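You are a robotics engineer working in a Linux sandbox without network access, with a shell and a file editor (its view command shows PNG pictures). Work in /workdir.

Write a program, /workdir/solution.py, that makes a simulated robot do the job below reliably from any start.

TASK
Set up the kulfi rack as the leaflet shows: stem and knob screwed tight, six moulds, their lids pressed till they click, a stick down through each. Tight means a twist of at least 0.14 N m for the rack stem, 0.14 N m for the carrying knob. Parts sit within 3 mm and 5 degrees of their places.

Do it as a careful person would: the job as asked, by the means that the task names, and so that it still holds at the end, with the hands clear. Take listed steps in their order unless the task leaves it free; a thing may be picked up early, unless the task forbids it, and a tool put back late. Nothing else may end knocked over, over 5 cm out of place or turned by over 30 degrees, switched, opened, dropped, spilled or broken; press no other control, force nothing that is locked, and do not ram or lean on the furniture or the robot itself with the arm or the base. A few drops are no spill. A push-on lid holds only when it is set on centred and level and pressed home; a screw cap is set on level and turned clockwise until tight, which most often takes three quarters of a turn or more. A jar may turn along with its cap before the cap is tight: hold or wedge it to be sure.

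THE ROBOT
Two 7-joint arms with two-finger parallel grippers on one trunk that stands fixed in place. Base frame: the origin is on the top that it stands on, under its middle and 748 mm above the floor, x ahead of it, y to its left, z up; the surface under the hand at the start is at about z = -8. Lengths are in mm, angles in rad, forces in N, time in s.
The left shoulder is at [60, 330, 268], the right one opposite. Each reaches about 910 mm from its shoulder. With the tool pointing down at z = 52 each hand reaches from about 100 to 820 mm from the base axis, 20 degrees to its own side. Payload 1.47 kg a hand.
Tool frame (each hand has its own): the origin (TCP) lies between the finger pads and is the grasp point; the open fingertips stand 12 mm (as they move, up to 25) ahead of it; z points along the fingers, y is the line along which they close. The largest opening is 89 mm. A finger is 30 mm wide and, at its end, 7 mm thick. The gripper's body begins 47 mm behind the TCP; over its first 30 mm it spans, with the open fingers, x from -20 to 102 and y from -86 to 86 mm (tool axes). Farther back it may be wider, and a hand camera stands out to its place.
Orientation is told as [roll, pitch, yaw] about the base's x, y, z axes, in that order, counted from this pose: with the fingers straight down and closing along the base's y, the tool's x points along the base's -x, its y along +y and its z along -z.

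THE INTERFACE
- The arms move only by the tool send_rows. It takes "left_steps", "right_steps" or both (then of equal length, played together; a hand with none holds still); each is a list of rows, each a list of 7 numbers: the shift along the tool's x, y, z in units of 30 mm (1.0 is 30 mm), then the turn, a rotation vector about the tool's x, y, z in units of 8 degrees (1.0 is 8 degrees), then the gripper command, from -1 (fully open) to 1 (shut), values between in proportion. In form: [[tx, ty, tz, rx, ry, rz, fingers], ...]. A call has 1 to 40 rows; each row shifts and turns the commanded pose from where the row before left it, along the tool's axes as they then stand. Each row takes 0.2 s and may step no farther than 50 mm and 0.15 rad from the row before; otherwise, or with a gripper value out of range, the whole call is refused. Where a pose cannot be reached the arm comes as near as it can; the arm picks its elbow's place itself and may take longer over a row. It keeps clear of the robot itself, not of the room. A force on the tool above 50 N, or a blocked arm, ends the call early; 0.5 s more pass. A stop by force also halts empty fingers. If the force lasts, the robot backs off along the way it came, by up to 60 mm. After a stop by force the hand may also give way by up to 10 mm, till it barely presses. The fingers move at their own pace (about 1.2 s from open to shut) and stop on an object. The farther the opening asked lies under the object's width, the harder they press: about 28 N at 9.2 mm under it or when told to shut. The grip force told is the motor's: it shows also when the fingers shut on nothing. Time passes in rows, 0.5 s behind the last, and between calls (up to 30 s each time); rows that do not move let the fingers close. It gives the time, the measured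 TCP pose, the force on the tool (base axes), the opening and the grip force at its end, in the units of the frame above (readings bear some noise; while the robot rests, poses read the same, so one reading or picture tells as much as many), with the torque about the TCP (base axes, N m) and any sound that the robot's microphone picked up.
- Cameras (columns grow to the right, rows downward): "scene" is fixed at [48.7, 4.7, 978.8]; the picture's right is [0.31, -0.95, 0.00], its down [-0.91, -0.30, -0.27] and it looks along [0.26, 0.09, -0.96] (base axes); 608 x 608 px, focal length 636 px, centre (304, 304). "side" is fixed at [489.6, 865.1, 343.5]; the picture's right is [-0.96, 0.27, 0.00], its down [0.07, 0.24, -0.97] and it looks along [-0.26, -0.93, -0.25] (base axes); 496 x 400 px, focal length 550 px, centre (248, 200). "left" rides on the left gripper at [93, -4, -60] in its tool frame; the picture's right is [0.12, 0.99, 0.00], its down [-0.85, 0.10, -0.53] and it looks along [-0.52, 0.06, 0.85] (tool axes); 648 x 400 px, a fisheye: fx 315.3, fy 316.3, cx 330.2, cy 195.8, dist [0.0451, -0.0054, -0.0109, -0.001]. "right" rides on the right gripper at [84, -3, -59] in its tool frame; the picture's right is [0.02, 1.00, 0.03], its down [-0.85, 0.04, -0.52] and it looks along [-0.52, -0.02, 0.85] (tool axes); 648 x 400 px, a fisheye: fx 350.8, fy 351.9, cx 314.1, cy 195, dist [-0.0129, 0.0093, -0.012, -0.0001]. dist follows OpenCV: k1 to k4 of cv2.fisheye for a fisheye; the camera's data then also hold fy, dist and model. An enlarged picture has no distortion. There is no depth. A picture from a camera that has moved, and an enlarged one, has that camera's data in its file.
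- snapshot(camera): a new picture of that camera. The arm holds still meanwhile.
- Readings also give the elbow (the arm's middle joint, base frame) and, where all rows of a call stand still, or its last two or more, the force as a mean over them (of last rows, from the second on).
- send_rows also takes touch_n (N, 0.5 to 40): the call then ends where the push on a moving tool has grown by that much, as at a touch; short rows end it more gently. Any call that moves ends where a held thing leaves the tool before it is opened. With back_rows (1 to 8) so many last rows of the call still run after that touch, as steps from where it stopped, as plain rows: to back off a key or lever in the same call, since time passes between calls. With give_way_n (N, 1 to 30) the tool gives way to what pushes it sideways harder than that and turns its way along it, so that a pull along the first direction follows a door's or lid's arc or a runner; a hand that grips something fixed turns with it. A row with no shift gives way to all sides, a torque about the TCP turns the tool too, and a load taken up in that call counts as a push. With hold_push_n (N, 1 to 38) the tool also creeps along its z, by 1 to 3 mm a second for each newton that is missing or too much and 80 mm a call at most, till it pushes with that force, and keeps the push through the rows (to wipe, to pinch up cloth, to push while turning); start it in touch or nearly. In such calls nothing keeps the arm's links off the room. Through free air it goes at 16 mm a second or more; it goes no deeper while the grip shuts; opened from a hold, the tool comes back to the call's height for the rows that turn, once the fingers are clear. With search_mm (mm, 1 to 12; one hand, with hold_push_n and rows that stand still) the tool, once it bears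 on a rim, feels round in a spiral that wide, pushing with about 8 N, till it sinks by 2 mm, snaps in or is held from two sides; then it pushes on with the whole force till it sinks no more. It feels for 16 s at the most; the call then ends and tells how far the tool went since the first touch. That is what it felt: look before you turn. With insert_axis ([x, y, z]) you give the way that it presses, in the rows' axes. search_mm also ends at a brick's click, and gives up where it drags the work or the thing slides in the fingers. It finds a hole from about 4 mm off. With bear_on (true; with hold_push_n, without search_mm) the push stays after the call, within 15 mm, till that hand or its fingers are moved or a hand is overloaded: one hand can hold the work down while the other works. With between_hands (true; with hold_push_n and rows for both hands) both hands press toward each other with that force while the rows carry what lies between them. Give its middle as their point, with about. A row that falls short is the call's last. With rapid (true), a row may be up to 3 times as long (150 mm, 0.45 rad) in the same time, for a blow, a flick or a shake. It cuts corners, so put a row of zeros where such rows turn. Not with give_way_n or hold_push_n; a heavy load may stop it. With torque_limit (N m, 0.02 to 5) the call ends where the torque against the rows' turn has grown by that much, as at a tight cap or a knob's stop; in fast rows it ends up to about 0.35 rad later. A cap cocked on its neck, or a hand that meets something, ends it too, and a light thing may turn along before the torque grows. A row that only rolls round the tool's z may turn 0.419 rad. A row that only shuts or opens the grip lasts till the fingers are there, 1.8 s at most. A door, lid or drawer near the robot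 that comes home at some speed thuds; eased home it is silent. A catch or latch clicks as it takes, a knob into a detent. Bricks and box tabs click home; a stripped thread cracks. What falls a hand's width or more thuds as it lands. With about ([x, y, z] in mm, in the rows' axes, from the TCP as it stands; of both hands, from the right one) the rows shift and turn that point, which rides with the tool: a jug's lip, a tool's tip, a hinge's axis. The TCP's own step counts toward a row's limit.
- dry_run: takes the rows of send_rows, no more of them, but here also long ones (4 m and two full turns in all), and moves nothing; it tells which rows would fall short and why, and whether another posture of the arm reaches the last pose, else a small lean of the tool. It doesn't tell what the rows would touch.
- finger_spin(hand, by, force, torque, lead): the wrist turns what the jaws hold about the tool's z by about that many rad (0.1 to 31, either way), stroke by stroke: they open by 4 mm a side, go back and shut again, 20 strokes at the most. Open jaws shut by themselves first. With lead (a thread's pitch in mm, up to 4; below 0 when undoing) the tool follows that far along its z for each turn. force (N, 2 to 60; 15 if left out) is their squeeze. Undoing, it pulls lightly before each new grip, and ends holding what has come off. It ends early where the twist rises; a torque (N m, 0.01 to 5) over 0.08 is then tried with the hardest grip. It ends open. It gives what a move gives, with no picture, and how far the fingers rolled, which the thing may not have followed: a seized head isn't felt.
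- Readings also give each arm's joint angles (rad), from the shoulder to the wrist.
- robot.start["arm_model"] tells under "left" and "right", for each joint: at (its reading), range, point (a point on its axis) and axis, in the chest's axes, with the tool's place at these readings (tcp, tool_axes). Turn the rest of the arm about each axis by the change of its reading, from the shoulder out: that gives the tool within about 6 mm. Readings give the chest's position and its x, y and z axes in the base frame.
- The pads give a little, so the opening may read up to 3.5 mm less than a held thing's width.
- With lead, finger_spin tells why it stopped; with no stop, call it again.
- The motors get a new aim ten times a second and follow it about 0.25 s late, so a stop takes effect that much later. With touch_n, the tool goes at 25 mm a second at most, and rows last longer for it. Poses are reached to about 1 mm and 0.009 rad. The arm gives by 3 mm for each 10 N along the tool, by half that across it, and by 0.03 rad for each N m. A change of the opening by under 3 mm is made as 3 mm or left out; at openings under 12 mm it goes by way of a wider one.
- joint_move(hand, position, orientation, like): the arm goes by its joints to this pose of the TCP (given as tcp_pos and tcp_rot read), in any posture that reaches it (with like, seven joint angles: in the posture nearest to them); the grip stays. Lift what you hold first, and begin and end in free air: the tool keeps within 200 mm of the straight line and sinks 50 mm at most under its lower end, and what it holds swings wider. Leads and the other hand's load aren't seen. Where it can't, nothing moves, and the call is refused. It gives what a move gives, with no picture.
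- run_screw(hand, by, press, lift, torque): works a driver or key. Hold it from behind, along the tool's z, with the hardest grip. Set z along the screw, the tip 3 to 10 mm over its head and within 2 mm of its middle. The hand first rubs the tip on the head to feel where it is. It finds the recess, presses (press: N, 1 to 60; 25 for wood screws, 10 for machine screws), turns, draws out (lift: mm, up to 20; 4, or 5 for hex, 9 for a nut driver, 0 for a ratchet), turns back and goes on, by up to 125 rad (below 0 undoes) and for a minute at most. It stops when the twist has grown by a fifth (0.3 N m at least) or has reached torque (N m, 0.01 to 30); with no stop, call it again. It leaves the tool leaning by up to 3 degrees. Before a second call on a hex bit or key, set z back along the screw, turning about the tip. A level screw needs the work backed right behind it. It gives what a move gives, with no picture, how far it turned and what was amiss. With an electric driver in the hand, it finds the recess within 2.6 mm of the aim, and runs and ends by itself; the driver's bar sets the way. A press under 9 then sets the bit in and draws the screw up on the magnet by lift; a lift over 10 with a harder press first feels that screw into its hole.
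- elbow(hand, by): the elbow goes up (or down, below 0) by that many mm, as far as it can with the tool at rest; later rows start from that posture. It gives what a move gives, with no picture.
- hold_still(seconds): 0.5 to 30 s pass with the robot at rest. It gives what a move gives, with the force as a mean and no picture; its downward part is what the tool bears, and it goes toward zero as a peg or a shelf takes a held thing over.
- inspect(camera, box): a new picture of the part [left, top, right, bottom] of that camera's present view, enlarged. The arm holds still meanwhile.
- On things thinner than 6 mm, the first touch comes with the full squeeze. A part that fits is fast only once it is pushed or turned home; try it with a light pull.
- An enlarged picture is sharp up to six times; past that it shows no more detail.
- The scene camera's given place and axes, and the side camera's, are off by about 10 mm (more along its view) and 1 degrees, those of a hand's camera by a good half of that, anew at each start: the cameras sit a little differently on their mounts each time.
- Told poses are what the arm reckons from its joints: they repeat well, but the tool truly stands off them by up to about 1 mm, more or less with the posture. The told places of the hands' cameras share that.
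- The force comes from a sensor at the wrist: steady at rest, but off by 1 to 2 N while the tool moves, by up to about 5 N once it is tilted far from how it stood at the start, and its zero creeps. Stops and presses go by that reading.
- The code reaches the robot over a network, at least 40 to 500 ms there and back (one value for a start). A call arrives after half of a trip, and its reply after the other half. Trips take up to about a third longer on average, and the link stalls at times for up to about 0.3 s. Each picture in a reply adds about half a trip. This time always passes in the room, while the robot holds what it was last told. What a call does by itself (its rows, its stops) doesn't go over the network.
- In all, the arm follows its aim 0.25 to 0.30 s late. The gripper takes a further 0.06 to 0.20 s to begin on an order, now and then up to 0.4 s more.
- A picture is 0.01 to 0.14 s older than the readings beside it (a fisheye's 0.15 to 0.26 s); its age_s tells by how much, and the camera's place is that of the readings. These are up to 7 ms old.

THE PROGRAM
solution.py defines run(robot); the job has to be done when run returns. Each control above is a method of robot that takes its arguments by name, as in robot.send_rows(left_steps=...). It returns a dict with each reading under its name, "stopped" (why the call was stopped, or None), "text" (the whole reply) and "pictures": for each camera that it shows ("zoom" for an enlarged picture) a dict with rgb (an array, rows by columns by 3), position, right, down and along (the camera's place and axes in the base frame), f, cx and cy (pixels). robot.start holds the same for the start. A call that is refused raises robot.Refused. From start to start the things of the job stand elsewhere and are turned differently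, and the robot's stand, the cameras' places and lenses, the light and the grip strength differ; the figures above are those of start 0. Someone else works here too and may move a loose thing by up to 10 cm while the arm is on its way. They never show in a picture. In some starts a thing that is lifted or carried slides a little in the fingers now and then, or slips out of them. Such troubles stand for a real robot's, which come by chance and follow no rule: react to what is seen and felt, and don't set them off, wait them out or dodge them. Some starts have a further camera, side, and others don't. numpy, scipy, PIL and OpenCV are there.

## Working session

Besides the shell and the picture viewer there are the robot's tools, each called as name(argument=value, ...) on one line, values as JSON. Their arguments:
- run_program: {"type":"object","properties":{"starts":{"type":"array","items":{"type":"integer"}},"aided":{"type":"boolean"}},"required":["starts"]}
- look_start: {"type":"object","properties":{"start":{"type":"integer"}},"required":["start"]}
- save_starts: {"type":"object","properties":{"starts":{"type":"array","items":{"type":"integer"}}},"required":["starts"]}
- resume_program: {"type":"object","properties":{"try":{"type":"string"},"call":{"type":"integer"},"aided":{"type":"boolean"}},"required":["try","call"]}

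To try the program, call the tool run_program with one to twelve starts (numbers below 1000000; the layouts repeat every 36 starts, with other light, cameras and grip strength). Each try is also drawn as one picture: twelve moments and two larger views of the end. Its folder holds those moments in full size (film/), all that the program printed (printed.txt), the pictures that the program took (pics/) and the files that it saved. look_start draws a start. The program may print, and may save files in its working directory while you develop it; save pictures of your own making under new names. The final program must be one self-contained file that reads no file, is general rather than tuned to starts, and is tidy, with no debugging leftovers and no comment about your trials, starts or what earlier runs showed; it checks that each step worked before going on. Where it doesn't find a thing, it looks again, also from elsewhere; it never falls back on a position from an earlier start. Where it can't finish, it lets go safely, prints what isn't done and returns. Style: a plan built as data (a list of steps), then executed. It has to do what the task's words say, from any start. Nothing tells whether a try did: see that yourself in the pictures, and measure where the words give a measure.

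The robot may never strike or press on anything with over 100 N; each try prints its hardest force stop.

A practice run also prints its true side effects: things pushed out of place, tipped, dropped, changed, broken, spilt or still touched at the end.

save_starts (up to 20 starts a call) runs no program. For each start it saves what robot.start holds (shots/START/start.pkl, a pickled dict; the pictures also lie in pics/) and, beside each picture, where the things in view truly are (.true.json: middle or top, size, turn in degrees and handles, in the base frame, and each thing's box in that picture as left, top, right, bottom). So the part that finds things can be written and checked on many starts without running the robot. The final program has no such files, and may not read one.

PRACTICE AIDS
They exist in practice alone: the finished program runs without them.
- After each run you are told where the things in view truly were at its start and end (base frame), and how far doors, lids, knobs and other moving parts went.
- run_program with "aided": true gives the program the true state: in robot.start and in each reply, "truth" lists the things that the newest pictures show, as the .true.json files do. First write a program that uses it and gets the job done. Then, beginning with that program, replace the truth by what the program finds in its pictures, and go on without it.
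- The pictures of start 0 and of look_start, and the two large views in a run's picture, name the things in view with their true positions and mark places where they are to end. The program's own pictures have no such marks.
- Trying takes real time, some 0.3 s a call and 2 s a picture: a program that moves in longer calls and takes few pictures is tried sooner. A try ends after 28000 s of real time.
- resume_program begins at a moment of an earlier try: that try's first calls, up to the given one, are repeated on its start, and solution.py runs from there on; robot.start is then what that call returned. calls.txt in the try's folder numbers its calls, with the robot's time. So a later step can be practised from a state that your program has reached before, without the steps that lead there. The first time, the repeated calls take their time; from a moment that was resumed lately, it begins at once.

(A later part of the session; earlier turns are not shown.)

```bash
cd /workdir && cat src/h_scout.py
```

```text
# ---------------------------------------------------------------- looking round

# Distance, slant and bearing of the looks at the rack that calibrate a hand's camera.
CALIBRATION_LOOKS = ((330, 0.15, -1.4), (200, 0.65, 0.0), (320, 0.6, 1.4), (210, 0.4, 2.8))
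# Places to look at, in the mat's frame: a grid over the mat and the table before it, then the table round them.
NEAR_PLACES = ((100, -90), (100, -270), (-70, -270), (-230, -270), (-230, -90), (-70, -90),
               (100, 90), (-70, 90), (100, 270), (-70, 270), (-230, 270), (-230, 90))
FAR_PLACES = ((-380, 130), (-380, -130), (-190, -480), (50, -480), (270, -370), (270, 370), (50, 480), (-190, 480))
STEEP, SLANTED = (0.1, 0.4, 0.7), (0.5, 0.35, 0.7)
# The support that a fit needs where a part is expected, and where it is newly found.
LIKELY, RACK_SEEN, FALLEN_SEEN = 0.35, 0.32, 0.08
SURE = {"stick block": 0.6, "stem block": 0.6, "lid": 0.47, "knob": 0.55, "mould": 0.55, "stem": 0.55, "stick": 0.55}


class Scout:
    """Keeps the world up to date by looking."""

    def __init__(self, link, pilot):
        self.link, self.pilot, self.world, self.hands = link, pilot, pilot.world, pilot.hands
        self.lost_near = None   # where a part that is missing now was last known to be

    def face(self, hands, target, distance, slants, bearing=None):
        """Bring the camera of one of the hands to face a target; gives that hand, or None if none can."""
        station = self.pilot.go(lambda: best(self.pilot.lookout(hand, target, distance, slants, bearing)
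                                             for hand in hands))
        if station is None:
            return None
        if not station.hand.held:
            station.hand.grip(FULL_OPENING)
        station.hand.settle()
        return station.hand

    def places(self, grid):
        return [carry(self.world.mat, (x, y, 20)) for x, y in grid]

    def spot_mat(self):
        self.world.mat, self.world.mat_half = find_mat(View(self.link.snapshot("scene")))

    def spot_rack(self, hand):
        """The rack as a hand first sees it: where the scene camera shows it, or else anywhere on the table."""
        world = self.world
        scene = View(self.link.snapshot("scene"))
        rough = find_rack(scene, carry(world.mat, (-90, 0, 0)), 250, world.rack)
        guesses = [carry(rack.pose, EZ * 35) for rack in (world.rack, rough) if rack]
        for target in guesses + self.places(NEAR_PLACES):
            if self.face([hand], target, 330, (0.15, 0.4), hand.arm.side * CALIBRATION_LOOKS[0][2]):
                rack = find_rack(hand.look(), target, SCAN_SPAN, world.rack)
                if rack and rough and world.rack is None:
                    mat, world.mat_half = find_mat(scene)
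                    world.mat = shift(np.clip(rack.pose[:3, 3] - rough.pose[:3, 3], -50, 50)) @ mat
                if rack:
                    return rack
        raise Trouble("the rack wasn't found")

    def calibrate(self, hand):
        """Measure the rack and the mount of a hand's camera on pictures from several sides."""
        world, rack, views = self.world, self.spot_rack(hand), []
        target = carry(rack.pose, EZ * 35)
        for distance, slant, bearing in CALIBRATION_LOOKS:
            if self.face([hand], target, distance, (slant, 0.55, 0.3), hand.arm.side * bearing):
                views.append(hand.look(target[None], 110))
        if len(views) < 3:
            raise Trouble("the rack can't be seen from enough sides")
        for lean in (0 * EZ, *(0.06 * heading(np.arange(6) * np.pi / 3 - np.pi / 2))):
            guess = Rack(about(shift(target), np.r_[0, 0, 0, lean]) @ rack.pose, rack.scale)
            share, fitted, correction = fit_mount(guess, views)
            if share > 0.6:
                fitted.scale = (fitted.scale + (world.rack or fitted).scale) / 2
                world.rack, hand.correction = fitted, correction
                return self.level_mat()
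        raise Trouble("the pictures of the rack don't agree")

    def level_mat(self):
        """Take the mat's height from the rack, which rests on it, on the table, or on both."""
        world = self.world
        rim = carry(sized(world.rack.pose, world.scale), circle(PLATE_RADIUS, 0)[0])
        if np.ptp(rim[:, 2]) > 4:
            world.mat[2, 3] = rim[:, 2].min() + MAT_THICKNESS
        else:
            world.mat[2, 3] = rim[:, 2].mean() + MAT_THICKNESS * (world.inside_mat(rim.mean(0)) < -45)

    def track_rack(self, hand, guesses=()):
        """Measure the rack again from where a hand is; tells whether it is about where it was, or is guessed."""
        world, guesses = self.world, guesses or [self.world.rack]
        solids = world.fixtures() + world.things(world.rack) + (hand.load.solids() if hand.held else [])
        view = hand.look(edge_points(guesses[0], hand.eye), 15)
        share, seen = max((measure_rack(view, guess, solids) for guess in guesses), key=lambda fit: fit[0])
        dev_note("rack", seen=seen.pose, fitted=list(seen.fitted), share=share)  # DEV
        print("   rack", seen.pose[:3, 3], rotvec(seen.pose) * 57.3, "share %.2f" % share)  # DEV
        if share > RACK_SEEN:
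            world.rack.pose = seen.pose
        return share > RACK_SEEN

    def regain_rack(self, hand):
        """Find the rack again: by a better look at where it was, or else anywhere and turned any way."""
        for guesses in (lambda: [self.world.rack], lambda: self.spot_rack(hand).turnings()):
            guesses = guesses()
            if self.face([hand], guesses[0].top, 300, (0.3, 0.1, 0.6)) and self.track_rack(hand, guesses):
                return
        raise Trouble("the rack wasn't found again")

    def verify(self, view, part, least, *without):
        """Measure a part on an enlarged picture; tells whether it is there. Some things are known not to hide it."""
        solids = self.world.things(part, *without)
        share, seen = measure(view, part, solids + self.world.fixtures())
        there = share > least and is_plain(view, seen, solids, 0.1)
        dev_note("examine", part=(part.kind, part.pose), seen=seen.pose, share=share)  # DEV
        print("   examine", part.kind, seen.middle, "tilt %.1f" % np.degrees(seen.tilt), "moved", seen.top - part.top, "share %.2f" % share, there)  # DEV
        if there:
            part.pose = seen.pose
        return there

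    def examine(self, hand, part, least, *without):
        return self.verify(hand.look(edge_points(part, hand.eye), 10), part, least, *without)

    def missing(self):
        """The kinds of which there should be more than are known."""
        known = [part.kind for part in self.world.loose] + [kind for kind, _ in self.world.rack.fitted]
        known += [hand.held.kind for hand in self.hands if hand.held]
        return [kind for kind, count in COUNTS.items() if known.count(kind) < count]

    def scan(self, hand, centre):
        """Look for missing parts that stand round a place, and note those that are found; gives the picture."""
        world, view = self.world, hand.look()
        for kind in self.missing():
            tried = []
            for part in sightings(view, world, kind, centre) if SHAPES[kind].stands() else ():
                if (kind not in self.missing() or not world.has_room(part)
                        or len(tried) >= 3 or any(norm(part.top - top) < 10 for top in tried)):
                    continue
                if self.examine(hand, part, SURE[kind]) and world.has_room(part):
                    world.add(part)
                else:
                    tried.append(part.top)
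        return view

    def confirm(self, guess, least):
        """A fallen part if a close look shows it. It may lie beside the guess, as a highlight can pass for its side."""
        hand = self.face(self.hands, guess.middle, 260, STEEP) or self.face(self.hands, guess.middle, 330, STEEP)
        if hand is None:
            return None
        view, pivot = hand.look(edge_points(guess, hand.eye), 20), shift(guess.middle)
        if self.verify(view, replace(guess), SURE[guess.kind] + 0.05):
            return guess
        _, x = refine([view], guess, pivot, (9, 9, 1, 0.02, 0.02, 0.08), self.world.filled(fallen=True), 2500,
                      (1.5, 1.0, 0.6, 0.4, 0.4))
        part = guess.moved(about(pivot, x))
        if self.verify(view, part, SURE[part.kind] + 0.05) and self.world.has_room(part, fallen=True):
            return part
        return guess if self.verify(view, replace(guess), least) else None

    def gather_fallen(self, views, places, leaning):
        """Note the missing parts that several pictures show fallen round some places."""
        world = self.world
        for kind in (kind for kind in self.missing() if isinstance(SHAPES[kind], Shape)):
            for view in views:
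                view.disregard(world.outlines(view.eye))
            for score, part in fallen(views, world, kind, places, leaning)[:8]:
                if score > 0.06: print("   fallen", kind, leaning, part.middle, part.pose[:3, 2], "score %.2f" % score, world.has_room(part, True))  # DEV
                if score > FALLEN_SEEN and kind in self.missing() and world.has_room(part, fallen=True):
                    part = self.confirm(part, SURE[kind] - (score > 2 * FALLEN_SEEN) * 0.15)
                    if part:
                        world.add(max(part, part.reversed(), key=world.handiness) if part.shape.reversible else part)

    def restock(self, block):
        """Look for missing parts in the holes of a block."""
        for part in block.contents():
            if part.kind in self.missing() and not self.world.standing_at([part]):
                hand = self.face(self.hands, part.middle, 240, (0.7, 0.5, 0.35), np.pi)
                if hand and self.examine(hand, part, SURE[part.kind] - 0.12):
                    self.world.add(part)

    def rounds(self):
        """Rounds of looks, each of (place, slants, bearing), from the likeliest on."""
        grid = self.places(NEAR_PLACES)
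        if self.lost_near is not None:
            near = np.append(self.lost_near[:2], self.world.mat[2, 3] + 20)
            grid.sort(key=lambda place: norm(place - near))
            yield [(near, STEEP, None)] + [(near, SLANTED, k * np.pi / 2) for k in range(4)]
        yield [(place, STEEP, None) for place in grid]
        yield [(place, STEEP, None) for place in self.places(FAR_PLACES)]
        yield [(place, SLANTED, None) for place in grid]

    def survey(self):
        """Look round the table till everything is found."""
        world, views, searched = self.world, [], []
        for looks in self.rounds():
            for place, slants, bearing in looks:
                hand = self.missing() and self.face(self.hands, place, 330, slants, bearing)
                if self.missing(): print("survey", place, bearing, hand and hand.name, self.missing())  # DEV
                if hand:
                    views.append(self.scan(hand, place))
            if world.surveyed:
                for block in [part for part in world.loose if part not in searched]:
                    self.restock(block)
                    searched.append(block)
            elif len(views) <= len(NEAR_PLACES):
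                world.mat, world.mat_half = fit_mat(world, views)
                world.leaflet_span = fit_leaflet(world, views)
            places, slants, _ = zip(*looks)
            self.gather_fallen(views, places, leaning=False)
            if SLANTED in slants:
                self.gather_fallen(views, places, leaning=True)
            if not self.missing():
                break
        world.surveyed, self.lost_near = True, None

    def lose(self, hand, part):
        """Forget a part that isn't where it was, and its block's load if that has moved too, and look for them."""
        world, gone = self.world, [part]
        for block in world.parts(f"{part.kind} block"):
            load, top = world.standing_at(block.contents()), block.top
            if part in load and self.face([hand], top, 330, STEEP):
                there = self.examine(hand, block, LIKELY)
                gone += [] if there else [block]
                gone += [] if there and norm((block.top - top)[:2]) < 2.5 else load
        world.loose = [other for other in world.loose if other not in gone]
        self.lost_near = part.middle
        self.survey()
```

```bash
cd /workdir && cat src/b_view.py src/e_hand.py
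```

```text
# ---------------------------------------------------------------- pictures

class View:
    """A picture with its lens, its place in the base frame and the fingers that stand in it."""

    def __init__(self, picture, correction=np.eye(4), fingers=()):
        axes = np.array([picture["right"], picture["down"], picture["along"]], float).T
        self.told = frame(Rotation.from_matrix(axes).as_matrix(), picture["position"])
        self.pose, self.fingers = self.told @ correction, list(fingers)
        self.rgb = np.asarray(picture["rgb"], np.float32)
        self.size = np.array(self.rgb.shape[1::-1])
        self.focal = np.array([picture["f"], picture.get("fy", picture["f"])], float)
        self.centre = np.array([picture["cx"], picture["cy"]], float) - 0.5
        self.fisheye = picture.get("model") == "fisheye"
        self.dist = np.array(picture.get("dist", np.zeros(4)), float)
        self.smooth = cv2.GaussianBlur(self.rgb, (0, 0), 1.0)
        self.heed, self.fields = np.ones(self.rgb.shape[:2], np.float32), {}

    @property
    def eye(self):
        return self.pose[:3, 3]

    def lens(self, local):
        """Pixels of points given in the camera's own frame."""
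        if self.fisheye:
            radius = np.maximum(norm(local[..., :2]), 1e-9)
            angle = np.arctan2(radius, local[..., 2])
            bend = np.polyval([*self.dist[::-1], 1.0], np.minimum(angle, 1.3) ** 2)
            flat = local[..., :2] * (angle * bend / radius)[..., None]
        else:
            flat = local[..., :2] / np.maximum(local[..., 2:], 1e-3)
        return self.centre + self.focal * flat

    def project(self, points):
        return self.lens(carry(inverse(self.pose), points))

    def rays(self, pixels):
        flat = (np.asarray(pixels, float) - self.centre) / self.focal
        depth = np.ones(flat.shape[:-1])
        if self.fisheye:
            angle = bent = np.maximum(norm(flat), 1e-9)
            for _ in range(6):
                angle = bent / np.polyval([*self.dist[::-1], 1.0], angle ** 2)
            depth = bent / np.tan(angle)
        return unit(np.concatenate([flat, depth[..., None]], -1)) @ self.pose[:3, :3].T

    def at_height(self, pixels, z):
        rays = self.rays(pixels)
        return self.eye + rays * ((z - self.eye[2]) / rays[..., 2])[..., None]

    def shows(self, pixels, border=4):
        return np.all((pixels >= border) & (pixels < self.size - border), -1)

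    def sample(self, pixels, image=None):
        """Colours at an array of pixels shaped (rows, columns, 2)."""
        image = self.smooth if image is None else image
        pixels = np.clip(pixels, -50, 5000).astype(np.float32)
        return cv2.remap(image, pixels, None, cv2.INTER_LINEAR, borderMode=cv2.BORDER_REPLICATE)

    def disregard(self, points):
        """Leave the picture's rim and the outlines along some points out of its edges."""
        pixels, self.fields = self.project(points), {}
        heed = np.pad(np.ones_like(self.heed)[1:-1, 1:-1], 1)
        heed[tuple(np.round(pixels[self.shows(pixels)]).astype(int).T[::-1])] = 0
        self.heed = cv2.erode(heed, np.ones((5, 5)))

    def edges(self, blur):
        """The edge field at some blur, less its mean round each pixel, so that grain and stripes count for nothing."""
        blur = max(0.7, round(2 * blur) / 2)
        if blur not in self.fields:
            edges = edge_field(self.smooth, blur, 1.5, self.heed)
            edges -= cv2.GaussianBlur(edges, (0, 0), 5 * blur)
            self.fields[blur] = np.pad(edges[1:-1, 1:-1], ((1,), (1,), (0,)))
        return self.fields[blur]

    def from_above(self, centre, span):
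        """The picture as if the camera looked straight down, with a pixel to the mm at the centre's height."""
        steps = np.arange(-span, span + 1.0)
        pixels = self.project(centre + steps[:, None] * EX - steps[:, None, None] * EY)
        x, y, z = self.eye - centre
        flat = View({"rgb": self.sample(pixels, self.rgb) * self.shows(pixels, 0)[..., None],
                     "position": self.eye, "right": EX, "down": -EY, "along": -EZ,
                     "f": z, "cx": span + 0.5 + x, "cy": span + 0.5 - y})
        flat.heed = self.sample(pixels, self.heed)
        return flat


def edge_field(image, blur, floor=2.5, heed=1.0):
    """Edge direction at each pixel as a doubled angle, fading out where edges are weak."""
    gx = cv2.Sobel(image, cv2.CV_32F, 1, 0, scale=1 / 8)
    gy = cv2.Sobel(image, cv2.CV_32F, 0, 1, scale=1 / 8)
    xx, yy, xy = (gx * gx).mean(2), (gy * gy).mean(2), (gx * gy).mean(2)
    energy = xx + yy
    level = cv2.dilate(energy, np.ones((3, 3))) + floor ** 2
    return cv2.GaussianBlur(np.dstack([xx - yy, 2 * xy]) * (heed / level)[..., None], (0, 0), blur)


def doubled(normals):
    return np.stack([normals[..., 0] ** 2 - normals[..., 1] ** 2, 2 * normals[..., 0] * normals[..., 1]], -1)


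def trace(view, local, points, tangents):
    """Pixels and unit normals of model edges; local takes the model into the camera's frame."""
    pixels = view.lens(placed(local, points))
    way = unit(view.lens(placed(local, points + 0.1 * tangents)) - pixels)
    return pixels, np.stack([-way[..., 1], way[..., 0]], -1)


def slide_scores(edges, pixels, normals, reach):
    """How well an outline lies on an edge field, for each shift of up to reach pixels."""
    low = np.floor(pixels.min(0)).astype(int)
    spot = np.round(pixels - low).astype(int)
    stamp = np.zeros((*(spot.max(0) + 1)[::-1], 2), np.float32)
    np.add.at(stamp, (spot[:, 1], spot[:, 0]), doubled(normals) / len(spot))
    window = cv2.warpAffine(edges, np.float32([[1, 0, reach - low[0]], [0, 1, reach - low[1]]]),
                            (stamp.shape[1] + 2 * reach, stamp.shape[0] + 2 * reach))
    return cv2.matchTemplate(window, stamp, cv2.TM_CCORR)


def best_slide(edges, pixels, normals, reach, zooms):
    """How each point of an outline moves when it is zoomed and shifted to lie best on an edge field."""
    growths = [(zoom - 1) * (pixels - pixels.mean(0)) for zoom in zooms]
    scores = np.array([slide_scores(edges, pixels + growth, normals, reach) for growth in growths])
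    k, row, column = np.unravel_index(scores.argmax(), scores.shape)
    return growths[k] + (column - reach, row - reach)


def nearest_edges(view, pixels, normals, reach):
    """For each outline point, the offset along its normal to the likeliest edge, and a weight."""
    half = int(np.ceil(reach)) + 2
    steps = np.arange(-half, half + 1.0)
    line = pixels[:, None] + steps[:, None] * normals[:, None]
    side = 1.5 * np.stack([normals[:, 1], -normals[:, 0]], -1)[:, None]
    before, middle, after = (view.sample(line + k * side) for k in (-1, 0, 1))
    mean = (before + middle + after) / 3
    across = norm(mean[:, 2:] - mean[:, :-2]) / 2
    askew = norm(after - before)[:, 2:-2] / 3
    left, peak, right = across[:, :-2], across[:, 1:-1], across[:, 2:]
    offsets = steps[2:-2] + np.clip(0.5 * (right - left) / np.maximum(2 * peak - left - right, 1e-6), -0.5, 0.5)
    is_edge = (peak >= left) & (peak > right) & (peak > 2.0) & (askew < 0.5 * peak)
    merit = is_edge * np.sqrt(peak) * np.exp(-2 * (offsets / reach) ** 2)
    pick = np.arange(len(pixels)), merit.argmax(1)
    return offsets[pick], is_edge[pick] * peak[pick] / (peak[pick] + 4.0)


def support(pixels, normals, met):
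    """How well an outline is met all round: the geometric mean of the shares that are met on its four sides."""
    spokes = pixels - pixels.mean(0)
    axes = np.linalg.eigh(spokes.T @ spokes)[1]
    facing = np.abs(normals @ axes).argmax(1)
    sides = 2 * facing + ((spokes @ axes)[np.arange(len(facing)), facing] > 0)
    return float(np.prod((np.bincount(sides, met, 4) + 0.3) / (np.bincount(sides, None, 4) + 1)) ** 0.25)


def fit_edges(sights, spread, slide=0.0, zooms=(1,), start=0.0, reaches=(2.5, 1.8, 1.2, 0.8, 0.6, 0.6)):
    """Fit parameters so that model edges lie on picture edges.

    A sight is (view, outline, local): outline(eye) gives the model's visible edge points and tangents,
    local(x) takes the model into the camera's frame. spread is each parameter's expected size, slide how
    far (mm) each outline is first searched for, in each of the zooms. Gives x and each sight's support.
    """
    spread = np.asarray(spread, float)
    x = np.zeros(len(spread)) + start
    shares = [0.0] * len(sights)
    for reach in ((None,) if slide else ()) + tuple(reaches):
        matches = []
        for index, (view, outline, local) in enumerate(sights):
            pose = local(x)
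            points, tangents = outline(inverse(pose)[:3, 3])
            pixels, normals = trace(view, pose, points, tangents)
            seen = view.shows(pixels)
            if seen.sum() < 12:
                shares[index] = 0.0
                continue
            points, pixels, normals = points[seen], pixels[seen], normals[seen]
            per_mm = view.focal[0] / norm(carry(pose, points.mean(0)))
            if reach is None:
                edges = edge_field(view.smooth, max(1.0, 0.5 * per_mm))
                offsets = np.sum(normals * best_slide(edges, pixels, normals, int(slide * per_mm) + 1, zooms), 1)
                weights, tolerance = np.ones(len(points)), 3.0 * slide * per_mm
            else:
                offsets, weights = nearest_edges(view, pixels, normals, max(2.0, reach * per_mm))
                tolerance = max(0.5, 0.3 * reach * per_mm)
                shares[index] = support(pixels, normals, (weights > 0) & (np.abs(offsets) < max(0.8, 0.35 * per_mm)))
            matches.append((view, local, points, pixels + offsets[:, None] * normals, normals, weights,
                            np.full(len(points), tolerance)))
        if not matches:
            break

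        def misses(values):
            return np.concatenate([np.sum((view.lens(carry(local(values), points)) - goals) * normals, 1)
                                   for view, local, points, goals, normals, _, _ in matches])

        weights, tolerance = (np.concatenate([match[k] for match in matches]) for k in (5, 6))
        miss = misses(x)
        slopes = np.array([(misses(x + 1e-3 * step) - miss) / 1e-3 for step in np.diag(spread)]).T
        change = np.zeros(len(x))
        for _ in range(6):
            trust = weights / (1 + ((miss + slopes @ change) / tolerance) ** 2) / 9.0
            change = -np.linalg.solve(slopes.T @ (slopes * trust[:, None]) + np.eye(len(x)),
                                      slopes.T @ (miss * trust) + x / spread)
        x = x + change * spread
    return x, shares


# ---------------------------------------------------------------- hands

ROW_SHIFT, ROW_TURN = 30.0, np.radians(8)


class Trouble(Exception):
    """Something didn't go as planned."""


class NoWay(Trouble):
    """A move can't be made."""


class Link:
    """The robot's controls and its newest readings."""

    def __init__(self, robot):
        self.robot, self.readings = robot, robot.start
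        self.clicks = 0     # how many have been heard so far

    def call(self, control, **arguments):
        plain = {name: np.asarray(value).tolist() for name, value in arguments.items()}
        try:
            reply = getattr(self.robot, control)(**plain)
        except self.robot.Refused as refusal:
            raise NoWay(f"{control} was refused: {refusal}") from None
        if "left_tcp_pos" in reply:
            self.readings = reply
        self.clicks += any(text.startswith("heard") and ("snap" in text or "click" in text)
                           for text in reply["text"].splitlines())
        return reply

    def snapshot(self, camera):
        return self.call("snapshot", camera=camera)["pictures"][camera]

    def enlarge(self, camera, size, pixels):
        """An enlarged picture of the square round some pixels."""
        middle = np.clip((pixels.min(0) + pixels.max(0)) / 2, 0, size)
        half = max(np.ptp(pixels, axis=0).max() / 2, size.max() / 12)
        corners = np.clip([middle - half, middle + half], 0, size)
        return self.call("inspect", camera=camera, box=corners.ravel().astype(int))["pictures"]["zoom"]


class Hand:
    """An arm with its gripper and camera."""

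    def __init__(self, link, name):
        self.link, self.name, self.arm = link, name, Arm(link.readings, name)
        self.wide = View(link.readings["pictures"][name])
        self.mount = inverse(self.pose) @ self.wide.told
        self.correction = np.eye(4)
        self.opening = self.width
        self.parked = self.joints
        self.held = None    # a Part whose pose is in the tool's frame
        self.balked = []    # postures in which the arm fell short

    def reading(self, key):
        return np.array(self.link.readings[f"{self.name}_{key}"], float)

    @property
    def pose(self):
        axes = Rotation.from_euler("xyz", self.reading("tcp_rot")).as_matrix() @ TOOL_ZERO
        return frame(axes, self.reading("tcp_pos"))

    @property
    def joints(self):
        return self.reading("joint angles")

    @property
    def width(self):
        return float(np.clip(self.reading("width"), 0, FULL_OPENING))

    @property
    def twist(self):
        """The torque against a clockwise turn of the tool."""
        return -float(self.reading("ft_torque") @ self.pose[:3, 2])

    @property
    def load(self):
        """The held part in the base frame."""
        return self.held.moved(self.pose)

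    @property
    def camera(self):
        return self.mount @ self.correction

    @property
    def eye(self):
        return carry(self.pose, self.camera[:3, 3])

    def spans(self, part):
        """Whether the shut fingers stand as far apart as a part is wide."""
        return 0.75 * part.width - 2 < self.width < part.width + 3

    def balls(self, *openings):
        return np.unique(np.vstack([hand_balls(opening, self.mount[:3, 3]) for opening in openings]), axis=0)

    def palm(self):
        """The balls of the gripper's body and camera."""
        balls = self.balls(FULL_OPENING)
        return balls[balls[:, 3] > 20]

    def fingers(self):
        """The fingers as solids, for telling what they hide."""
        half, tip = self.width / 2, fingertip(self.width)
        return [box(self.pose @ turn(EZ * side), (-15, half, tip - back), (15, half + out, tip - front))
                for side in (0, np.pi) for out, back, front in ((8, 40, 0), (14, 40, 10), (38, 90, 40))]

    def send(self, steps, **options):
        """Play steps of (shift in mm, rotation vector in rad) in the tool's axes."""
        rows = np.c_[np.array(steps) / np.repeat([ROW_SHIFT, ROW_TURN], 3),
                     np.full(len(steps), 1 - 2 * self.opening / FULL_OPENING)]
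        return self.link.call("send_rows", **{f"{self.name}_steps": rows}, **options)

    def steps_to(self, goal, stride):
        offset = inverse(self.pose) @ goal
        count = int(np.clip(np.ceil(max(norm(offset[:3, 3]) / stride, norm(rotvec(offset)) / 0.12)), 1, 40))
        poses = between(self.pose, goal, np.linspace(0, 1, count + 1))
        steps = inverse(poses[:-1]) @ poses[1:]
        return np.c_[steps[:, :3, 3], rotvec(steps)]

    def short_of(self, goal):
        return float(norm(goal[:3, 3] - self.pose[:3, 3]))

    def move(self, goal, tolerance=3.0, stride=40.0):
        """Go straight through free air."""
        for _ in range(3):
            stopped = self.send(self.steps_to(goal, stride))["stopped"]
            if stopped:
                raise Trouble(stopped)
            if self.short_of(goal) < tolerance:
                return
        if self.short_of(goal) > tolerance + 2:
            self.balked.append(self.joints)
            raise NoWay("the arm fell short")

    def feel(self, goal, force, stride=4.0):
        """Go straight and slowly, till the goal or a touch of that force; tells whether it was stopped."""
        return bool(self.send(self.steps_to(goal, stride), touch_n=force)["stopped"])

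    def swing(self, pose, joints):
        """Go by the joints."""
        angles = roll_pitch_yaw(pose[:3, :3] @ TOOL_ZERO)
        reply = self.link.call("joint_move", hand=self.name, position=pose[:3, 3], orientation=angles, like=joints)
        if reply["stopped"]:
            raise Trouble(reply["stopped"])

    def grip(self, opening):
        opening = min(opening, FULL_OPENING)
        if abs(opening - self.opening) > 1:
            self.opening = opening
            self.send(np.zeros((1, 6)))

    def settle(self):
        self.link.call("hold_still", seconds=0.5)

    def look(self, points=None, border=0.0):
        """A picture from the resting hand, enlarged round the points if any are given."""
        if points is None:
            return View(self.link.snapshot(self.name), self.correction, self.fingers())
        local = carry(inverse(self.pose @ self.camera), points)
        pixels = self.wide.lens(np.vstack([local - (border, border, 0), local + (border, border, 0)]))
        return View(self.link.enlarge(self.name, self.wide.size, pixels), self.correction, self.fingers())
```

```bash
cd /workdir && for f in w/t67.py w/t68.py w/t59.py w/t60.py w/t56.py w/dev.py w/sub.py w/build.sh; do echo "=== $f"; cat $f; done; head -30 src/a_geom.py
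```

```text
=== w/t67.py
from t56 import *
import inspect
L,S=pickle.load(open('/workdir/runs/036_start105182/log.pkl','rb')); st=S[-1]; w=mkworld(st)
w.loose=[p for p in w.loose if p.kind not in('mould','stem','knob')]
D='/workdir/runs/035_start105182/pics/'
V=lambda n,c: View(loadpic(D+'%d_%s.png'%(n,c)),st['hands'][0]['correction'])
def hue(view,part):
    pixels=view.project(edge_points(part,view.eye)); inner=0.65*pixels+0.35*pixels.mean(0)
    r,g,b=np.log(view.sample(inner[None])[0]+2).T
    return np.median([(r+b)/2-g,r-b],axis=1)
ims=[]
for ns,zs in (((452,455,458,461),(464,)),((506,509,512,515,518),(522,579))):
    views=[V(n,'left') for n in ns]
    f=fallen(views,w,'mould',[np.array([340,320,20.])],False)
    print([(round(s,2),p.middle,p.pose[:3,2]) for s,p in f[:3]])
    for z in zs:
        view=V(z,'zoom'); g=f[0][1]
        sh,seen=measure(view,g,[]); print(z,'share %.2f'%sh,seen.middle,np.degrees(seen.tilt),hue(view,seen),is_plain(view,seen,[],0.1))
        pivot=shift(g.middle); _,x=refine([view],g,pivot,(9,9,1,0.02,0.02,0.08),[],2500,(1.5,1.0,0.6,0.4,0.4)); p=g.moved(about(pivot,x))
        sh2,s2=measure(view,p,[]); print(z,'share %.2f'%sh2,s2.middle,hue(view,s2),is_plain(view,s2,[],0.1))
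        im=canvas(view); dots(im,view.project(edge_points(seen,view.eye)),(0,0,255),1); dots(im,view.project(edge_points(s2,view.eye)),(255,0,0),1); ims.append(cv2.resize(im,(640,640)))
cv2.imwrite('m6.png',np.hstack(ims))
=== w/t68.py
from dev import *
L,S=pickle.load(open('/workdir/runs/036_start105182/log.pkl','rb')); st=S[-1]; w=mkworld(st)
D='/workdir/runs/035_start105182/pics/'
V=lambda n,c='zoom': View(loadpic(D+'%d_%s.png'%(n,c)),st['hands'][0]['correction'])
def lying(x,y,yaw): return Part('mould',shift((x,y,w.mat[2,3]-1.2))@turn(EZ*yaw)@SHAPES['mould'].rest(1.485,w.scale),w.scale)
if __name__=='__main__':
  ims=[];E=[]
  for z,g in ((464,lying(361.5,302.8,np.arctan2(.86,-.51))),(522,lying(329.5,331.5,np.radians(-142))),(579,lying(329.5,331.5,np.radians(-142)))):
    v=V(z); m,sh=match(v,g,shift(g.middle),(2,2,1.5,.02,.02,.05),0,[]); s1=g.moved(m); sh2,s2=measure(v,g,[])
    print(z,'%.2f %.2f'%(sh,sh2),s1.middle,s2.middle)
    ims.append(cv2.resize(drawmet(v,s1,txt=''),(640,640)))
    t=np.log(v.smooth+2)@np.float32([.5,-1,.5]); E.append(cv2.resize(cv2.cvtColor(np.clip(200+400*t,0,255).astype(np.uint8),cv2.COLOR_GRAY2BGR),(640,640)))
  cv2.imwrite('m6.png',np.vstack([np.hstack(ims),np.hstack(E)]))
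=== w/t59.py
from dev import *
ims=[]; rec=[]
for run in [d.split('/')[-1] for d in sorted(glob.glob('/workdir/runs/02[4578]*'))]:
  last=None
  for p,k,st in noted(run,'examine'):
    w=mkworld(st); part=Part(k['part'][0],k['seen'],w.scale)
    if part.lying and part.kind=='mould' and p['n']!=last:
        last=p['n']; v=toview(p,st); rec.append((run,p,k,st))
        if k['share']<0.6: ims.append(cv2.resize(drawmet(v,part,txt='%d %s %.2f'%(len(rec)-1,run[9:],k['share'])),(300,300),interpolation=cv2.INTER_AREA))
print(len(rec),len(ims)); pickle.dump(rec,open('lyingmoulds.pkl','wb'))
ims=ims[:30]; ims+=[ims[0]*0]*(-len(ims)%6)
cv2.imwrite('o.png',np.vstack([np.hstack(ims[i:i+6]) for i in range(0,len(ims),6)]))
=== w/t60.py
from dev import *
rec=pickle.load(open('lyingmoulds.pkl','rb'))
def P(r): return Part('mould',r[2]['seen'],r[3]['rack'][1])
def G(r): return Part('mould',r[2]['part'][1],r[3]['rack'][1])
def true(r): return any(q[0]==r[0] and q[2]['share']>0.49 and norm(P(q).top-G(r).top)<6 and norm(P(q).middle-G(r).middle)<6 for q in rec)
if __name__=='__main__':
  for i,r in enumerate(rec):
    if not true(r): continue
    run,p,k,st=r; v=toview(p,st); part=P(r); local=inverse(v.pose)@sized(part.pose,part.scale); pts,T=in_sight(v,part,())(inverse(local)[:3,3])
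    px,n=trace(v,local,pts,T); pm=v.focal[0]/norm(carry(local,pts.mean(0))); n*=np.sign(np.sum(n*(px-px.mean(0)),1))[:,None]
    o,wt=nearest_edges(v,px,n,1.5*pm); side=np.cross(inverse(local)[:3,3],EZ)
    grp={'foot':pts[:,2]<0.1,'top':pts[:,2]>79.9,'A':(pts[:,2]>0.1)&(pts[:,2]<79.9)&(pts@side>0),'B':(pts[:,2]>0.1)&(pts[:,2]<79.9)&(pts@side<0)}
    print(i,run[9:],'%.2f'%k['share'],'pm %.1f'%pm,'dz %.1f'%(part.middle[2]-mkworld(st).ground(part.middle)-19.9*part.scale),' '.join('%s %.1f/%.0f%%/pk%.0f'%(g,np.median(o[m&(wt>0)])/pm if (m&(wt>0)).any() else 9,100*(wt[m]>0).mean() if m.any() else 0,np.median(4*wt[m]/(1-wt[m])) if m.any() else 0) for g,m in grp.items()))
=== w/t56.py
from tw import *
def restored(run,tag):
    L,S=pickle.load(open('/workdir/runs/%s/log.pkl'%run,'rb')); st=[s for s in S if s['tag']==tag][-1]
    robot=Fake(int(run.split('start')[1])%36); link=Link(robot); hands=[Hand(link,n) for n in HANDS]; w=mkworld(st)
    for h,d in zip(hands,st['hands']): h.correction,h.parked,h.mount=d['correction'],d['parked'],d['mount']; robot.put(h.name,h.parked)
    link.readings=robot.out(); p=Pilot(hands,w); sc=Scout.__new__(Scout); sc.pilot,sc.world,sc.hands=p,w,hands
    return w,p,hands,Handler(sc)
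if __name__=='__main__':
    w,p,hands,H=restored('027_start112','put mould 5 in')
    m=w.parts('mould')[0]; print(m.pose,carry(inverse(w.mat),m.middle),carry(inverse(w.leaflet),np.array([m.pose[:3,3],m.top])),w.leaflet_span,w.mat_half)
    for m.taken_at in (0,1):
      for lean in sorted(sum(ANY_LEANS,())):
        pose=steepest(m.pose@SPINS@m.grip(lean)); pose=kept_above(pose,m.width,w.ground(m.on_axis(m.hold.height))+1.5); b=hands[0].balls(m.width,m.width+7)
        c=placed(pose[None],b); way=np.linspace(0,1,8)[:,None,None,None]*PICK_RISE
        print(m.taken_at,'%.2f'%lean,'z',pose[:3,2],'leaflet %.1f things %.1f floor %.1f'%(gap_to_solids(c+way,b[:,3],w.fixtures()).min(),gap_to_solids(c+way,b[:,3],w.things(m)).min(),gap_to_solids(c,b[:,3],w.floor()).min()),[bool(H.grasp(h,m,lean)) for h in hands])
=== w/dev.py
import glob,pickle,sys
from mont import mont
from truth import truth,start
exec(compile(''.join(open(f).read() for f in sorted(glob.glob('/workdir/src/*.py'))),'/workdir/w/_all.py','exec'))
open('/workdir/w/_all.py','w').write(''.join(open(f).read() for f in sorted(glob.glob('/workdir/src/*.py'))))
np.set_printoptions(suppress=True,precision=2,linewidth=170)
def canvas(v,g=1): return (255*(v.rgb[...,::-1]/255)**g).astype(np.uint8).copy()
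def dots(im,px,c=(0,0,255),r=0):
    for p in np.clip(np.atleast_2d(px),-99,9999): cv2.circle(im,(int(round(p[0])),int(round(p[1]))),r,c,-1 if r<3 else 1)
    return im
import json
def loadpic(f):
    p=json.load(open(f[:-4]+'.json')); p['rgb']=cv2.imread(f)[...,::-1].copy(); return p
def loadrun(name):
    """pictures of a run with the readings before them; states"""
    d=glob.glob('/workdir/runs/%s'%name)[0]; log,states=pickle.load(open(d+'/log.pkl','rb'))
    files=[f for f in sorted(glob.glob(d+'/pics/*.png'),key=lambda f:int(f.split('/')[-1].split('_')[0])) if not f.split('/')[-1].startswith('000')]
    files=files[max(0,len(files)-sum(n in('snapshot','inspect') and not isinstance(o,str) for n,k,o in log)):]
    out=[]; last=None
    for n,(name,k,o) in enumerate(log):
        if isinstance(o,str): continue
        if 'left_tcp_pos' in o: last=o
        if name in('snapshot','inspect'):
            out.append(dict(call=n+1,camera=k['camera'],zoom=name=='inspect',file=files[len(out)] if len(out)<len(files) else None,meta=list(o['pictures'].values())[0],readings=last,truth=o.get('truth'),notes=o.get('notes',[])))
    return out,states,log
class FH:
    def __init__(s,r,name): s.link=type('L',(),dict(readings=r)); s.name=name
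    reading=Hand.reading; pose=Hand.pose; width=Hand.width; fingers=Hand.fingers
def toview(p,st):
    pic=dict(p['meta'],rgb=cv2.imread(p['file'])[...,::-1].copy())
    if p['camera'] not in HANDS: return View(pic)
    return View(pic,st['hands'][HANDS.index(p['camera'])]['correction'],FH(p['readings'],p['camera']).fingers())
def draw(im,v,outline,pose,c=(0,0,255)):
    pts,_=outline(carry(inverse(pose),v.eye)); return dots(im,v.project(carry(pose,pts)),c)
NAMES={'mould':'kulfi mould','lid':'mould lid','knob':'carrying knob','stem':'rack stem','stick':'bamboo stick','stem block':'rack stem','stick block':'bamboo stick'}
def mkworld(st):
    w=World(); w.mat,w.mat_half=st['mat'].copy(),st['half']; w.rack=Rack(*st['rack']); w.surveyed=True; w.leaflet_span=st.get('span',(-230,230)); w.loose=[Part(k,p,w.scale) for k,p in st['loose']]; return w
def dev_note(*a,**k): pass
def dev_state(*a,**k): pass
def state_before(S,call):
    return ([s for s in S if s['call']<=call and s['rack']] or [S[-1]])[-1]
def noted(run,tag):
    P,S,L=loadrun(run); ref=np.cumsum([isinstance(l[2],str) for l in L])
    for p in P:
        p['n']=p['call']-ref[p['call']-1]
        for t,k in p['notes']:
            if t==tag: yield p,k,dict(state_before(S,p['n']),hands=S[-1]['hands'])
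def drawmet(v,thing,solids=(),im=None,txt=''):
    im=canvas(v) if im is None else im; local=inverse(v.pose)@sized(thing.pose,thing.scale); P,T=in_sight(v,thing,solids)(inverse(local)[:3,3])
    if len(P):
        px,n=trace(v,local,P,T); s=v.shows(px); px,n=px[s],n[s]; pm=v.focal[0]/norm(carry(local,P[s].mean(0)))
        o,w=nearest_edges(v,px,n,max(2,0.6*pm)); met=(w>0)&(np.abs(o)<max(0.8,0.35*pm)); dots(im,px[met],(0,255,255),1); dots(im,px[~met],(255,0,0),1)
    cv2.putText(im,txt,(5,20),0,0.6,(0,0,255),2); return im
=== w/sub.py
def sub(f,a,b):
    f='/workdir/src/'+f; s=open(f).read(); assert s.count(a)==1,(f,s.count(a),a); open(f,'w').write(s.replace(a,b))
def span(f,a,b,new):
    f='/workdir/src/'+f; s=open(f).read(); i=s.index(a); j=s.index(b,i) if b else len(s); open(f,'w').write(s[:i]+new+s[j:])
=== w/build.sh
#!/bin/bash
# build.sh dev|final [extra tail files]
cd /workdir
if [ "$1" = final ]; then cat src/*.py | grep -v '# DEV$' > solution.py; else shift; cat src/*.py w/devtail.py "$@" > solution.py; fi
python -m py_compile solution.py && wc -l solution.py
"""Sets up the kulfi rack: stem and knob screwed tight, six moulds, their lids clicked on, a stick through each.

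The hands' cameras find the rack and the parts by fitting their outlines to the pictures. Each part is measured
again before it is taken, while it is held and once it is in its place. Job.plan lists the steps; run carries them
out and repeats a step whose check fails.
"""
import itertools
from dataclasses import dataclass, field, replace
from functools import lru_cache, partial

import cv2
import numpy as np
from scipy.spatial.transform import Rotation

# ---------------------------------------------------------------- geometry

EX, EY, EZ = np.eye(3)
TOOL_ZERO = np.diag([-1.0, 1.0, -1.0])
HANDS = ("left", "right")


def norm(v):
    return np.linalg.norm(v, axis=-1)


def unit(v):
    v = np.asarray(v, float)
    return v / np.maximum(norm(v), 1e-9)[..., None]
```

```bash
cd /workdir && cat src/c_shapes.py
```

```text
# ---------------------------------------------------------------- the kit
# Sizes are in mm for a kit of scale 1; the scale is measured on the rack.

class Solid:
    """A box, or a cylinder about its z, given by its middle and half sizes."""

    def __init__(self, pose, half, cylinder=False):
        self.middle, self.into = pose[:3, 3], inverse(pose)
        self.half, self.cylinder = np.array(half, float), cylinder

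    def distance(self, points):
        local = np.abs(carry(self.into, points))
        if self.cylinder:
            gap = np.stack([norm(local[..., :2]), local[..., 2]], -1) - self.half[1:]
        else:
            gap = local - self.half
        return norm(np.maximum(gap, 0)) + np.minimum(gap.max(-1), 0)


def post(pose, radius, low, high):
    return Solid(pose @ shift(EZ * (low + high) / 2), (radius, radius, (high - low) / 2), cylinder=True)


def box(pose, low, high):
    return Solid(pose @ shift(np.add(low, high) / 2), np.subtract(high, low) / 2)


def circle(radius, z):
    angles = np.linspace(0, 2 * np.pi, int(np.clip(2.5 * radius, 24, 120)), endpoint=False)
    return radius * heading(angles) + z * EZ, heading(angles + np.pi / 2)


def line(begin, end, spacing=3.0):
    count = max(2, int(norm(np.subtract(end, begin)) / spacing))
    return np.linspace(begin, end, 2 * count + 1)[1::2], np.tile(unit(np.subtract(end, begin)), (count, 1))


def joined(curves):
    return tuple(np.concatenate(column) for column in zip(*curves))


# The least and the most of each material's tint (green to purple) and warmth (blue to red), as log ratios.
STEEL = (-0.24, -0.5), (0.15, 0.7)
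PINK = (0.08, -0.2), (2.0, 1.5)
WOOD = (-0.45, 0.25), (0.3, 2.0)
BAMBOO = (-0.45, 0.25), (0.6, 2.0)
SIGHT_STEPS = np.array([1, 2, 4, 7, 11, 16, 22, 30, 40, 52, 66, 82, 100, 125, 155])[:, None, None]


@dataclass(frozen=True)
class Hold:
    """A place on a part's axis at which the fingers take it."""
    height: float
    width: float
    depth: float        # how far the fingertips reach past that place


@dataclass(frozen=True)
class Shape:
    """A round part, told by (radius, height) pairs above its foot."""
    profile: tuple      # its outside, from foot to top
    marks: tuple        # circles within its end faces
    bulk: tuple         # (radius, low, high) of cylinders that contain it
    colour: tuple
    tilts: tuple        # at which it can be left on level ground, the handiest first
    holds: tuple        # where it can be gripped, the usual place first
    reversible: bool = False

    @property
    def height(self):
        return self.profile[-1][1]

    @property
    def radius(self):
        return max(radius for radius, _ in self.profile)

    def hides(self, points, eye):
        probes = points + SIGHT_STEPS * unit(eye - points)
        radii, heights = np.array(self.profile).T
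        return (norm(probes[..., :2]) < np.interp(probes[..., 2], heights, radii, 0, 0) - 0.05).any(0)

    def outline(self, eye):
        ways = unit(np.diff([(0, 0), *self.profile, (0, self.height)], axis=0))
        curves = [circle(*corner) for corner, bend in zip(self.profile, norm(np.diff(ways, axis=0))) if bend > 0.4]
        for (r0, z0), (r1, z1) in zip(self.profile, self.profile[1:]):
            if z1 - z0 < 5:
                continue
            graze = (r0 + (r1 - r0) * (eye[2] - z0) / (z1 - z0)) / max(norm(eye[:2]), 1e-6)
            for side in (-1, 1) if abs(graze) < 1 else ():
                out = heading(np.arctan2(eye[1], eye[0]) + side * np.arccos(graze))
                curves.append(line(r0 * out + z0 * EZ, r1 * out + z1 * EZ))
        points, tangents = joined(curves)
        seen = ~self.hides(points, eye)
        facing = [circle(r, z) for r, z in self.marks if (eye[2] > z + 10 if z > self.height / 2 else eye[2] < -10)]
        return joined([(points[seen], tangents[seen])] + facing)

    def solids(self, pose, scale):
        return [post(pose, *(scale * np.array(piece))) for piece in self.bulk]

    def hull(self):
        return np.concatenate([circle(radius, z)[0][::4] for radius, low, high in self.bulk
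                               for z in np.linspace(low, high, int((high - low) / 25) + 2)])

    def rest(self, tilt, scale=1.0):
        """Its pose on level ground, with its middle over the origin and its top toward x."""
        lowest = min(z * np.cos(tilt) - radius * np.sin(tilt) for radius, z in self.profile)
        return shift(-scale * np.array([self.height / 2 * np.sin(tilt), 0, lowest])) @ turn(EY * tilt)

    def stands(self):
        """The poses in which it may stand on the ground."""
        return [np.eye(4)] if 0 in self.tilts else []

    def falls(self, leaning):
        """The poses in which it may lie on the ground after a fall, or lean on something."""
        step = (15 if leaning else 12) / max(self.height, 2 * self.radius)
        tilts = np.arange(0.5, np.pi / 2 if self.reversible else 2.7, step) if leaning else self.tilts
        return [turn(EZ * yaw) @ self.rest(tilt) for tilt in tilts
                for yaw in np.linspace(0, 2 * np.pi, 1 + int(2 * np.pi * np.sin(tilt) / step), endpoint=False)]


@dataclass(frozen=True)
class Block:
    """A wooden block in whose holes parts of one kind stand."""
    half: tuple
    height: float
    content: str
    holes: tuple
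    colour: tuple = WOOD

    def outline(self, eye):
        corners = np.array([(1, 1), (-1, 1), (-1, -1), (1, -1), (1, 1)]) * self.half
        return joined([line((*a, z), (*b, z)) for a, b in zip(corners, corners[1:]) for z in (0, self.height)
                       if z or (eye[:2] - a) @ unit(a + b) > 40])

    def solids(self, pose, scale):
        x, y = scale * np.array(self.half)
        return [box(pose, (-x, -y, 0), (x, y, scale * self.height))]

    def stands(self):
        return [turn(EZ * yaw) for yaw in np.linspace(-np.pi / 4, np.pi / 4, int(0.45 * self.half[1]))]


SHAPES = {
    "stick block": Block((22.8, 136), 27.5, "stick", (-115, -69, -23, 23, 69, 115)),
    "stem block": Block((30, 30), 25.5, "stem", (0,)),
    "lid": Shape(((17, 0), (19.4, 6.9), (23.5, 7), (23.5, 16), (22.5, 17)), ((5, 17), (2.9, 14), (2.9, 0)),
                 ((19.4, 0, 7), (23.5, 7, 17)), PINK, (0, 1.3, np.pi / 2, np.pi), (Hold(12, 47, 4.5),)),
    "knob": Shape(((12, 0), (12, 16), (18, 16.1), (18, 28), (13, 33)), (),
                  ((12, 0, 16), (18, 16, 33)), WOOD, (0, 1.21, np.pi / 2, np.pi), (Hold(22, 36, 10),)),
    "mould": Shape(((16, 0.7), (22.5, 70), (22.5, 80)), ((20.1, 80),), ((18.5, 0, 24), (20.5, 24, 48), (22.5, 48, 80)),
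                   STEEL, (0, 1.485, np.pi), (Hold(75, 45, 12), Hold(24, 39, 12), Hold(3, 36, 10))),
    "stem": Shape(((9, 0), (9, 85), (13.1, 85.1), (13.1, 100), (3, 100.1), (3, 111), (2, 112)), (),
                  ((9, 0, 85), (13, 85, 100), (3, 100, 112)), STEEL, (1.523, 0),
                  (Hold(92.5, 26, 12), Hold(55, 18, 8), Hold(15, 18, 8))),
    "stick": Shape(((1.3, 0), (2.3, 3), (2.3, 127), (1.3, 130)), (), ((2.5, 0, 130),), BAMBOO, (np.pi / 2,),
                   (Hold(119, 4.6, 11), Hold(65, 4.6, 8), Hold(11, 4.6, 8)), reversible=True),
}
COUNTS = {"stick block": 1, "stem block": 1, "lid": 6, "knob": 1, "mould": 6, "stem": 1, "stick": 6}
SEATS = [turn(EZ * k * np.pi / 3) @ shift((64, 0, 0)) for k in range(6)]
PLATE_RADIUS, PLATE_TOP = 90, 5
RING_OUTER, RING_INNER, RING_TOP = 24, 21.3, 43
HUB = Shape(((11, 5), (11, 50), (3, 50.1), (3, 63), (2, 64)), (), ((11, 0, 50), (3, 50, 64)), STEEL, (), ())
FOOT_HEIGHT = {"stem": 50, "knob": 150, "mould": 5, "lid": 78, "stick": 8}
MAT_THICKNESS, HOLE_FLOOR = 8, 4


@dataclass(eq=False)
class Part:
    """A loose part or a block; its pose is that of its foot, with z along its axis."""
    kind: str
    pose: np.ndarray
    scale: float
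    taken_at: int = 0   # which of its shape's holds is used

    @property
    def shape(self):
        return SHAPES[self.kind]

    @property
    def hold(self):
        return self.shape.holds[self.taken_at]

    @property
    def tilt(self):
        return angle_between(self.pose[:3, 2], EZ)

    @property
    def lying(self):
        return 1 < self.tilt < np.pi - 1

    @property
    def middle(self):
        return self.on_axis(self.shape.height / 2)

    @property
    def top(self):
        return self.on_axis(self.shape.height)

    @property
    def width(self):
        return self.hold.width * self.scale

    def on_axis(self, height):
        return carry(self.pose, EZ * height * self.scale)

    def grip(self, lean):
        """The pose, in the part's frame, of a tool that holds it and leans from its axis toward the camera's side."""
        reach = fingertip(self.width) - self.hold.depth
        pose = shift(EZ * self.hold.height * self.scale) @ turn(EY * lean) @ turn(EX * np.pi) @ shift(-EZ * reach)
        return kept_above(pose, self.width, 4.5) if np.cos(lean) > 0 else pose

    def moved(self, motion):
        return replace(self, pose=motion @ self.pose)

    def reversed(self):
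        return replace(self, pose=self.pose @ shift(EZ * self.shape.height * self.scale) @ turn(EX * np.pi))

    def outline(self, eye):
        return self.shape.outline(eye)

    def solids(self):
        return self.shape.solids(self.pose, self.scale)

    def hull(self):
        return carry(sized(self.pose, self.scale), self.shape.hull())

    def contents(self):
        """The parts that stand in it, if it is a full block."""
        return [Part(self.shape.content, self.pose @ shift(self.scale * np.array([0, y, HOLE_FLOOR])), self.scale)
                for y in (self.shape.holes if isinstance(self.shape, Block) else ())]


@dataclass(eq=False)
class Rack:
    """The rack and the (kind, seat) pairs that are fitted to it; stem and knob have no seat."""
    pose: np.ndarray
    scale: float
    fitted: list = field(default_factory=list)

    @property
    def top(self):
        """The middle of the rings' tops."""
        return carry(self.pose, EZ * RING_TOP * self.scale)

    def moved(self, motion):
        return replace(self, pose=motion @ self.pose)

    def turnings(self):
        """The rack turned in each of the ways that leave its rings where they are."""
        return [replace(self, pose=self.pose @ frame(seat[:3, :3])) for seat in SEATS]

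    @staticmethod
    def place(kind, seat):
        return (np.eye(4) if seat is None else SEATS[seat]) @ shift(EZ * FOOT_HEIGHT[kind])

    def member(self, kind, seat):
        """A part where it belongs."""
        place = self.place(kind, seat)
        return Part(kind, self.pose @ frame(place[:3, :3], place[:3, 3] * self.scale), self.scale)

    def outline(self, eye):
        members = [(HUB, np.eye(4))] + [(SHAPES[kind], self.place(kind, seat))
                                        for kind, seat in self.fitted if kind != "stick"]
        pieces = [(np.eye(4), circle(PLATE_RADIUS, PLATE_TOP))]
        pieces += [(seat, circle(radius, RING_TOP)) for seat in SEATS for radius in (RING_OUTER, RING_INNER)]
        pieces += [(place, shape.outline(carry(inverse(place), eye))) for shape, place in members]
        points, tangents, owners = joined([(carry(place, p), t @ place[:3, :3].T, np.full(len(p), id(place)))
                                           for place, (p, t) in pieces])
        seen = np.ones(len(points), bool)
        for shape, place in members:
            others, into = seen & (owners != id(place)), inverse(place)
            seen[others] = ~shape.hides(carry(into, points[others]), carry(into, eye))
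        return points[seen], tangents[seen]

    def solids(self):
        solids = [post(self.pose, PLATE_RADIUS * self.scale, 0, RING_TOP * self.scale)]
        solids += HUB.solids(self.pose, self.scale)
        for kind, seat in self.fitted:
            solids += self.member(kind, seat).solids()
        return solids
```

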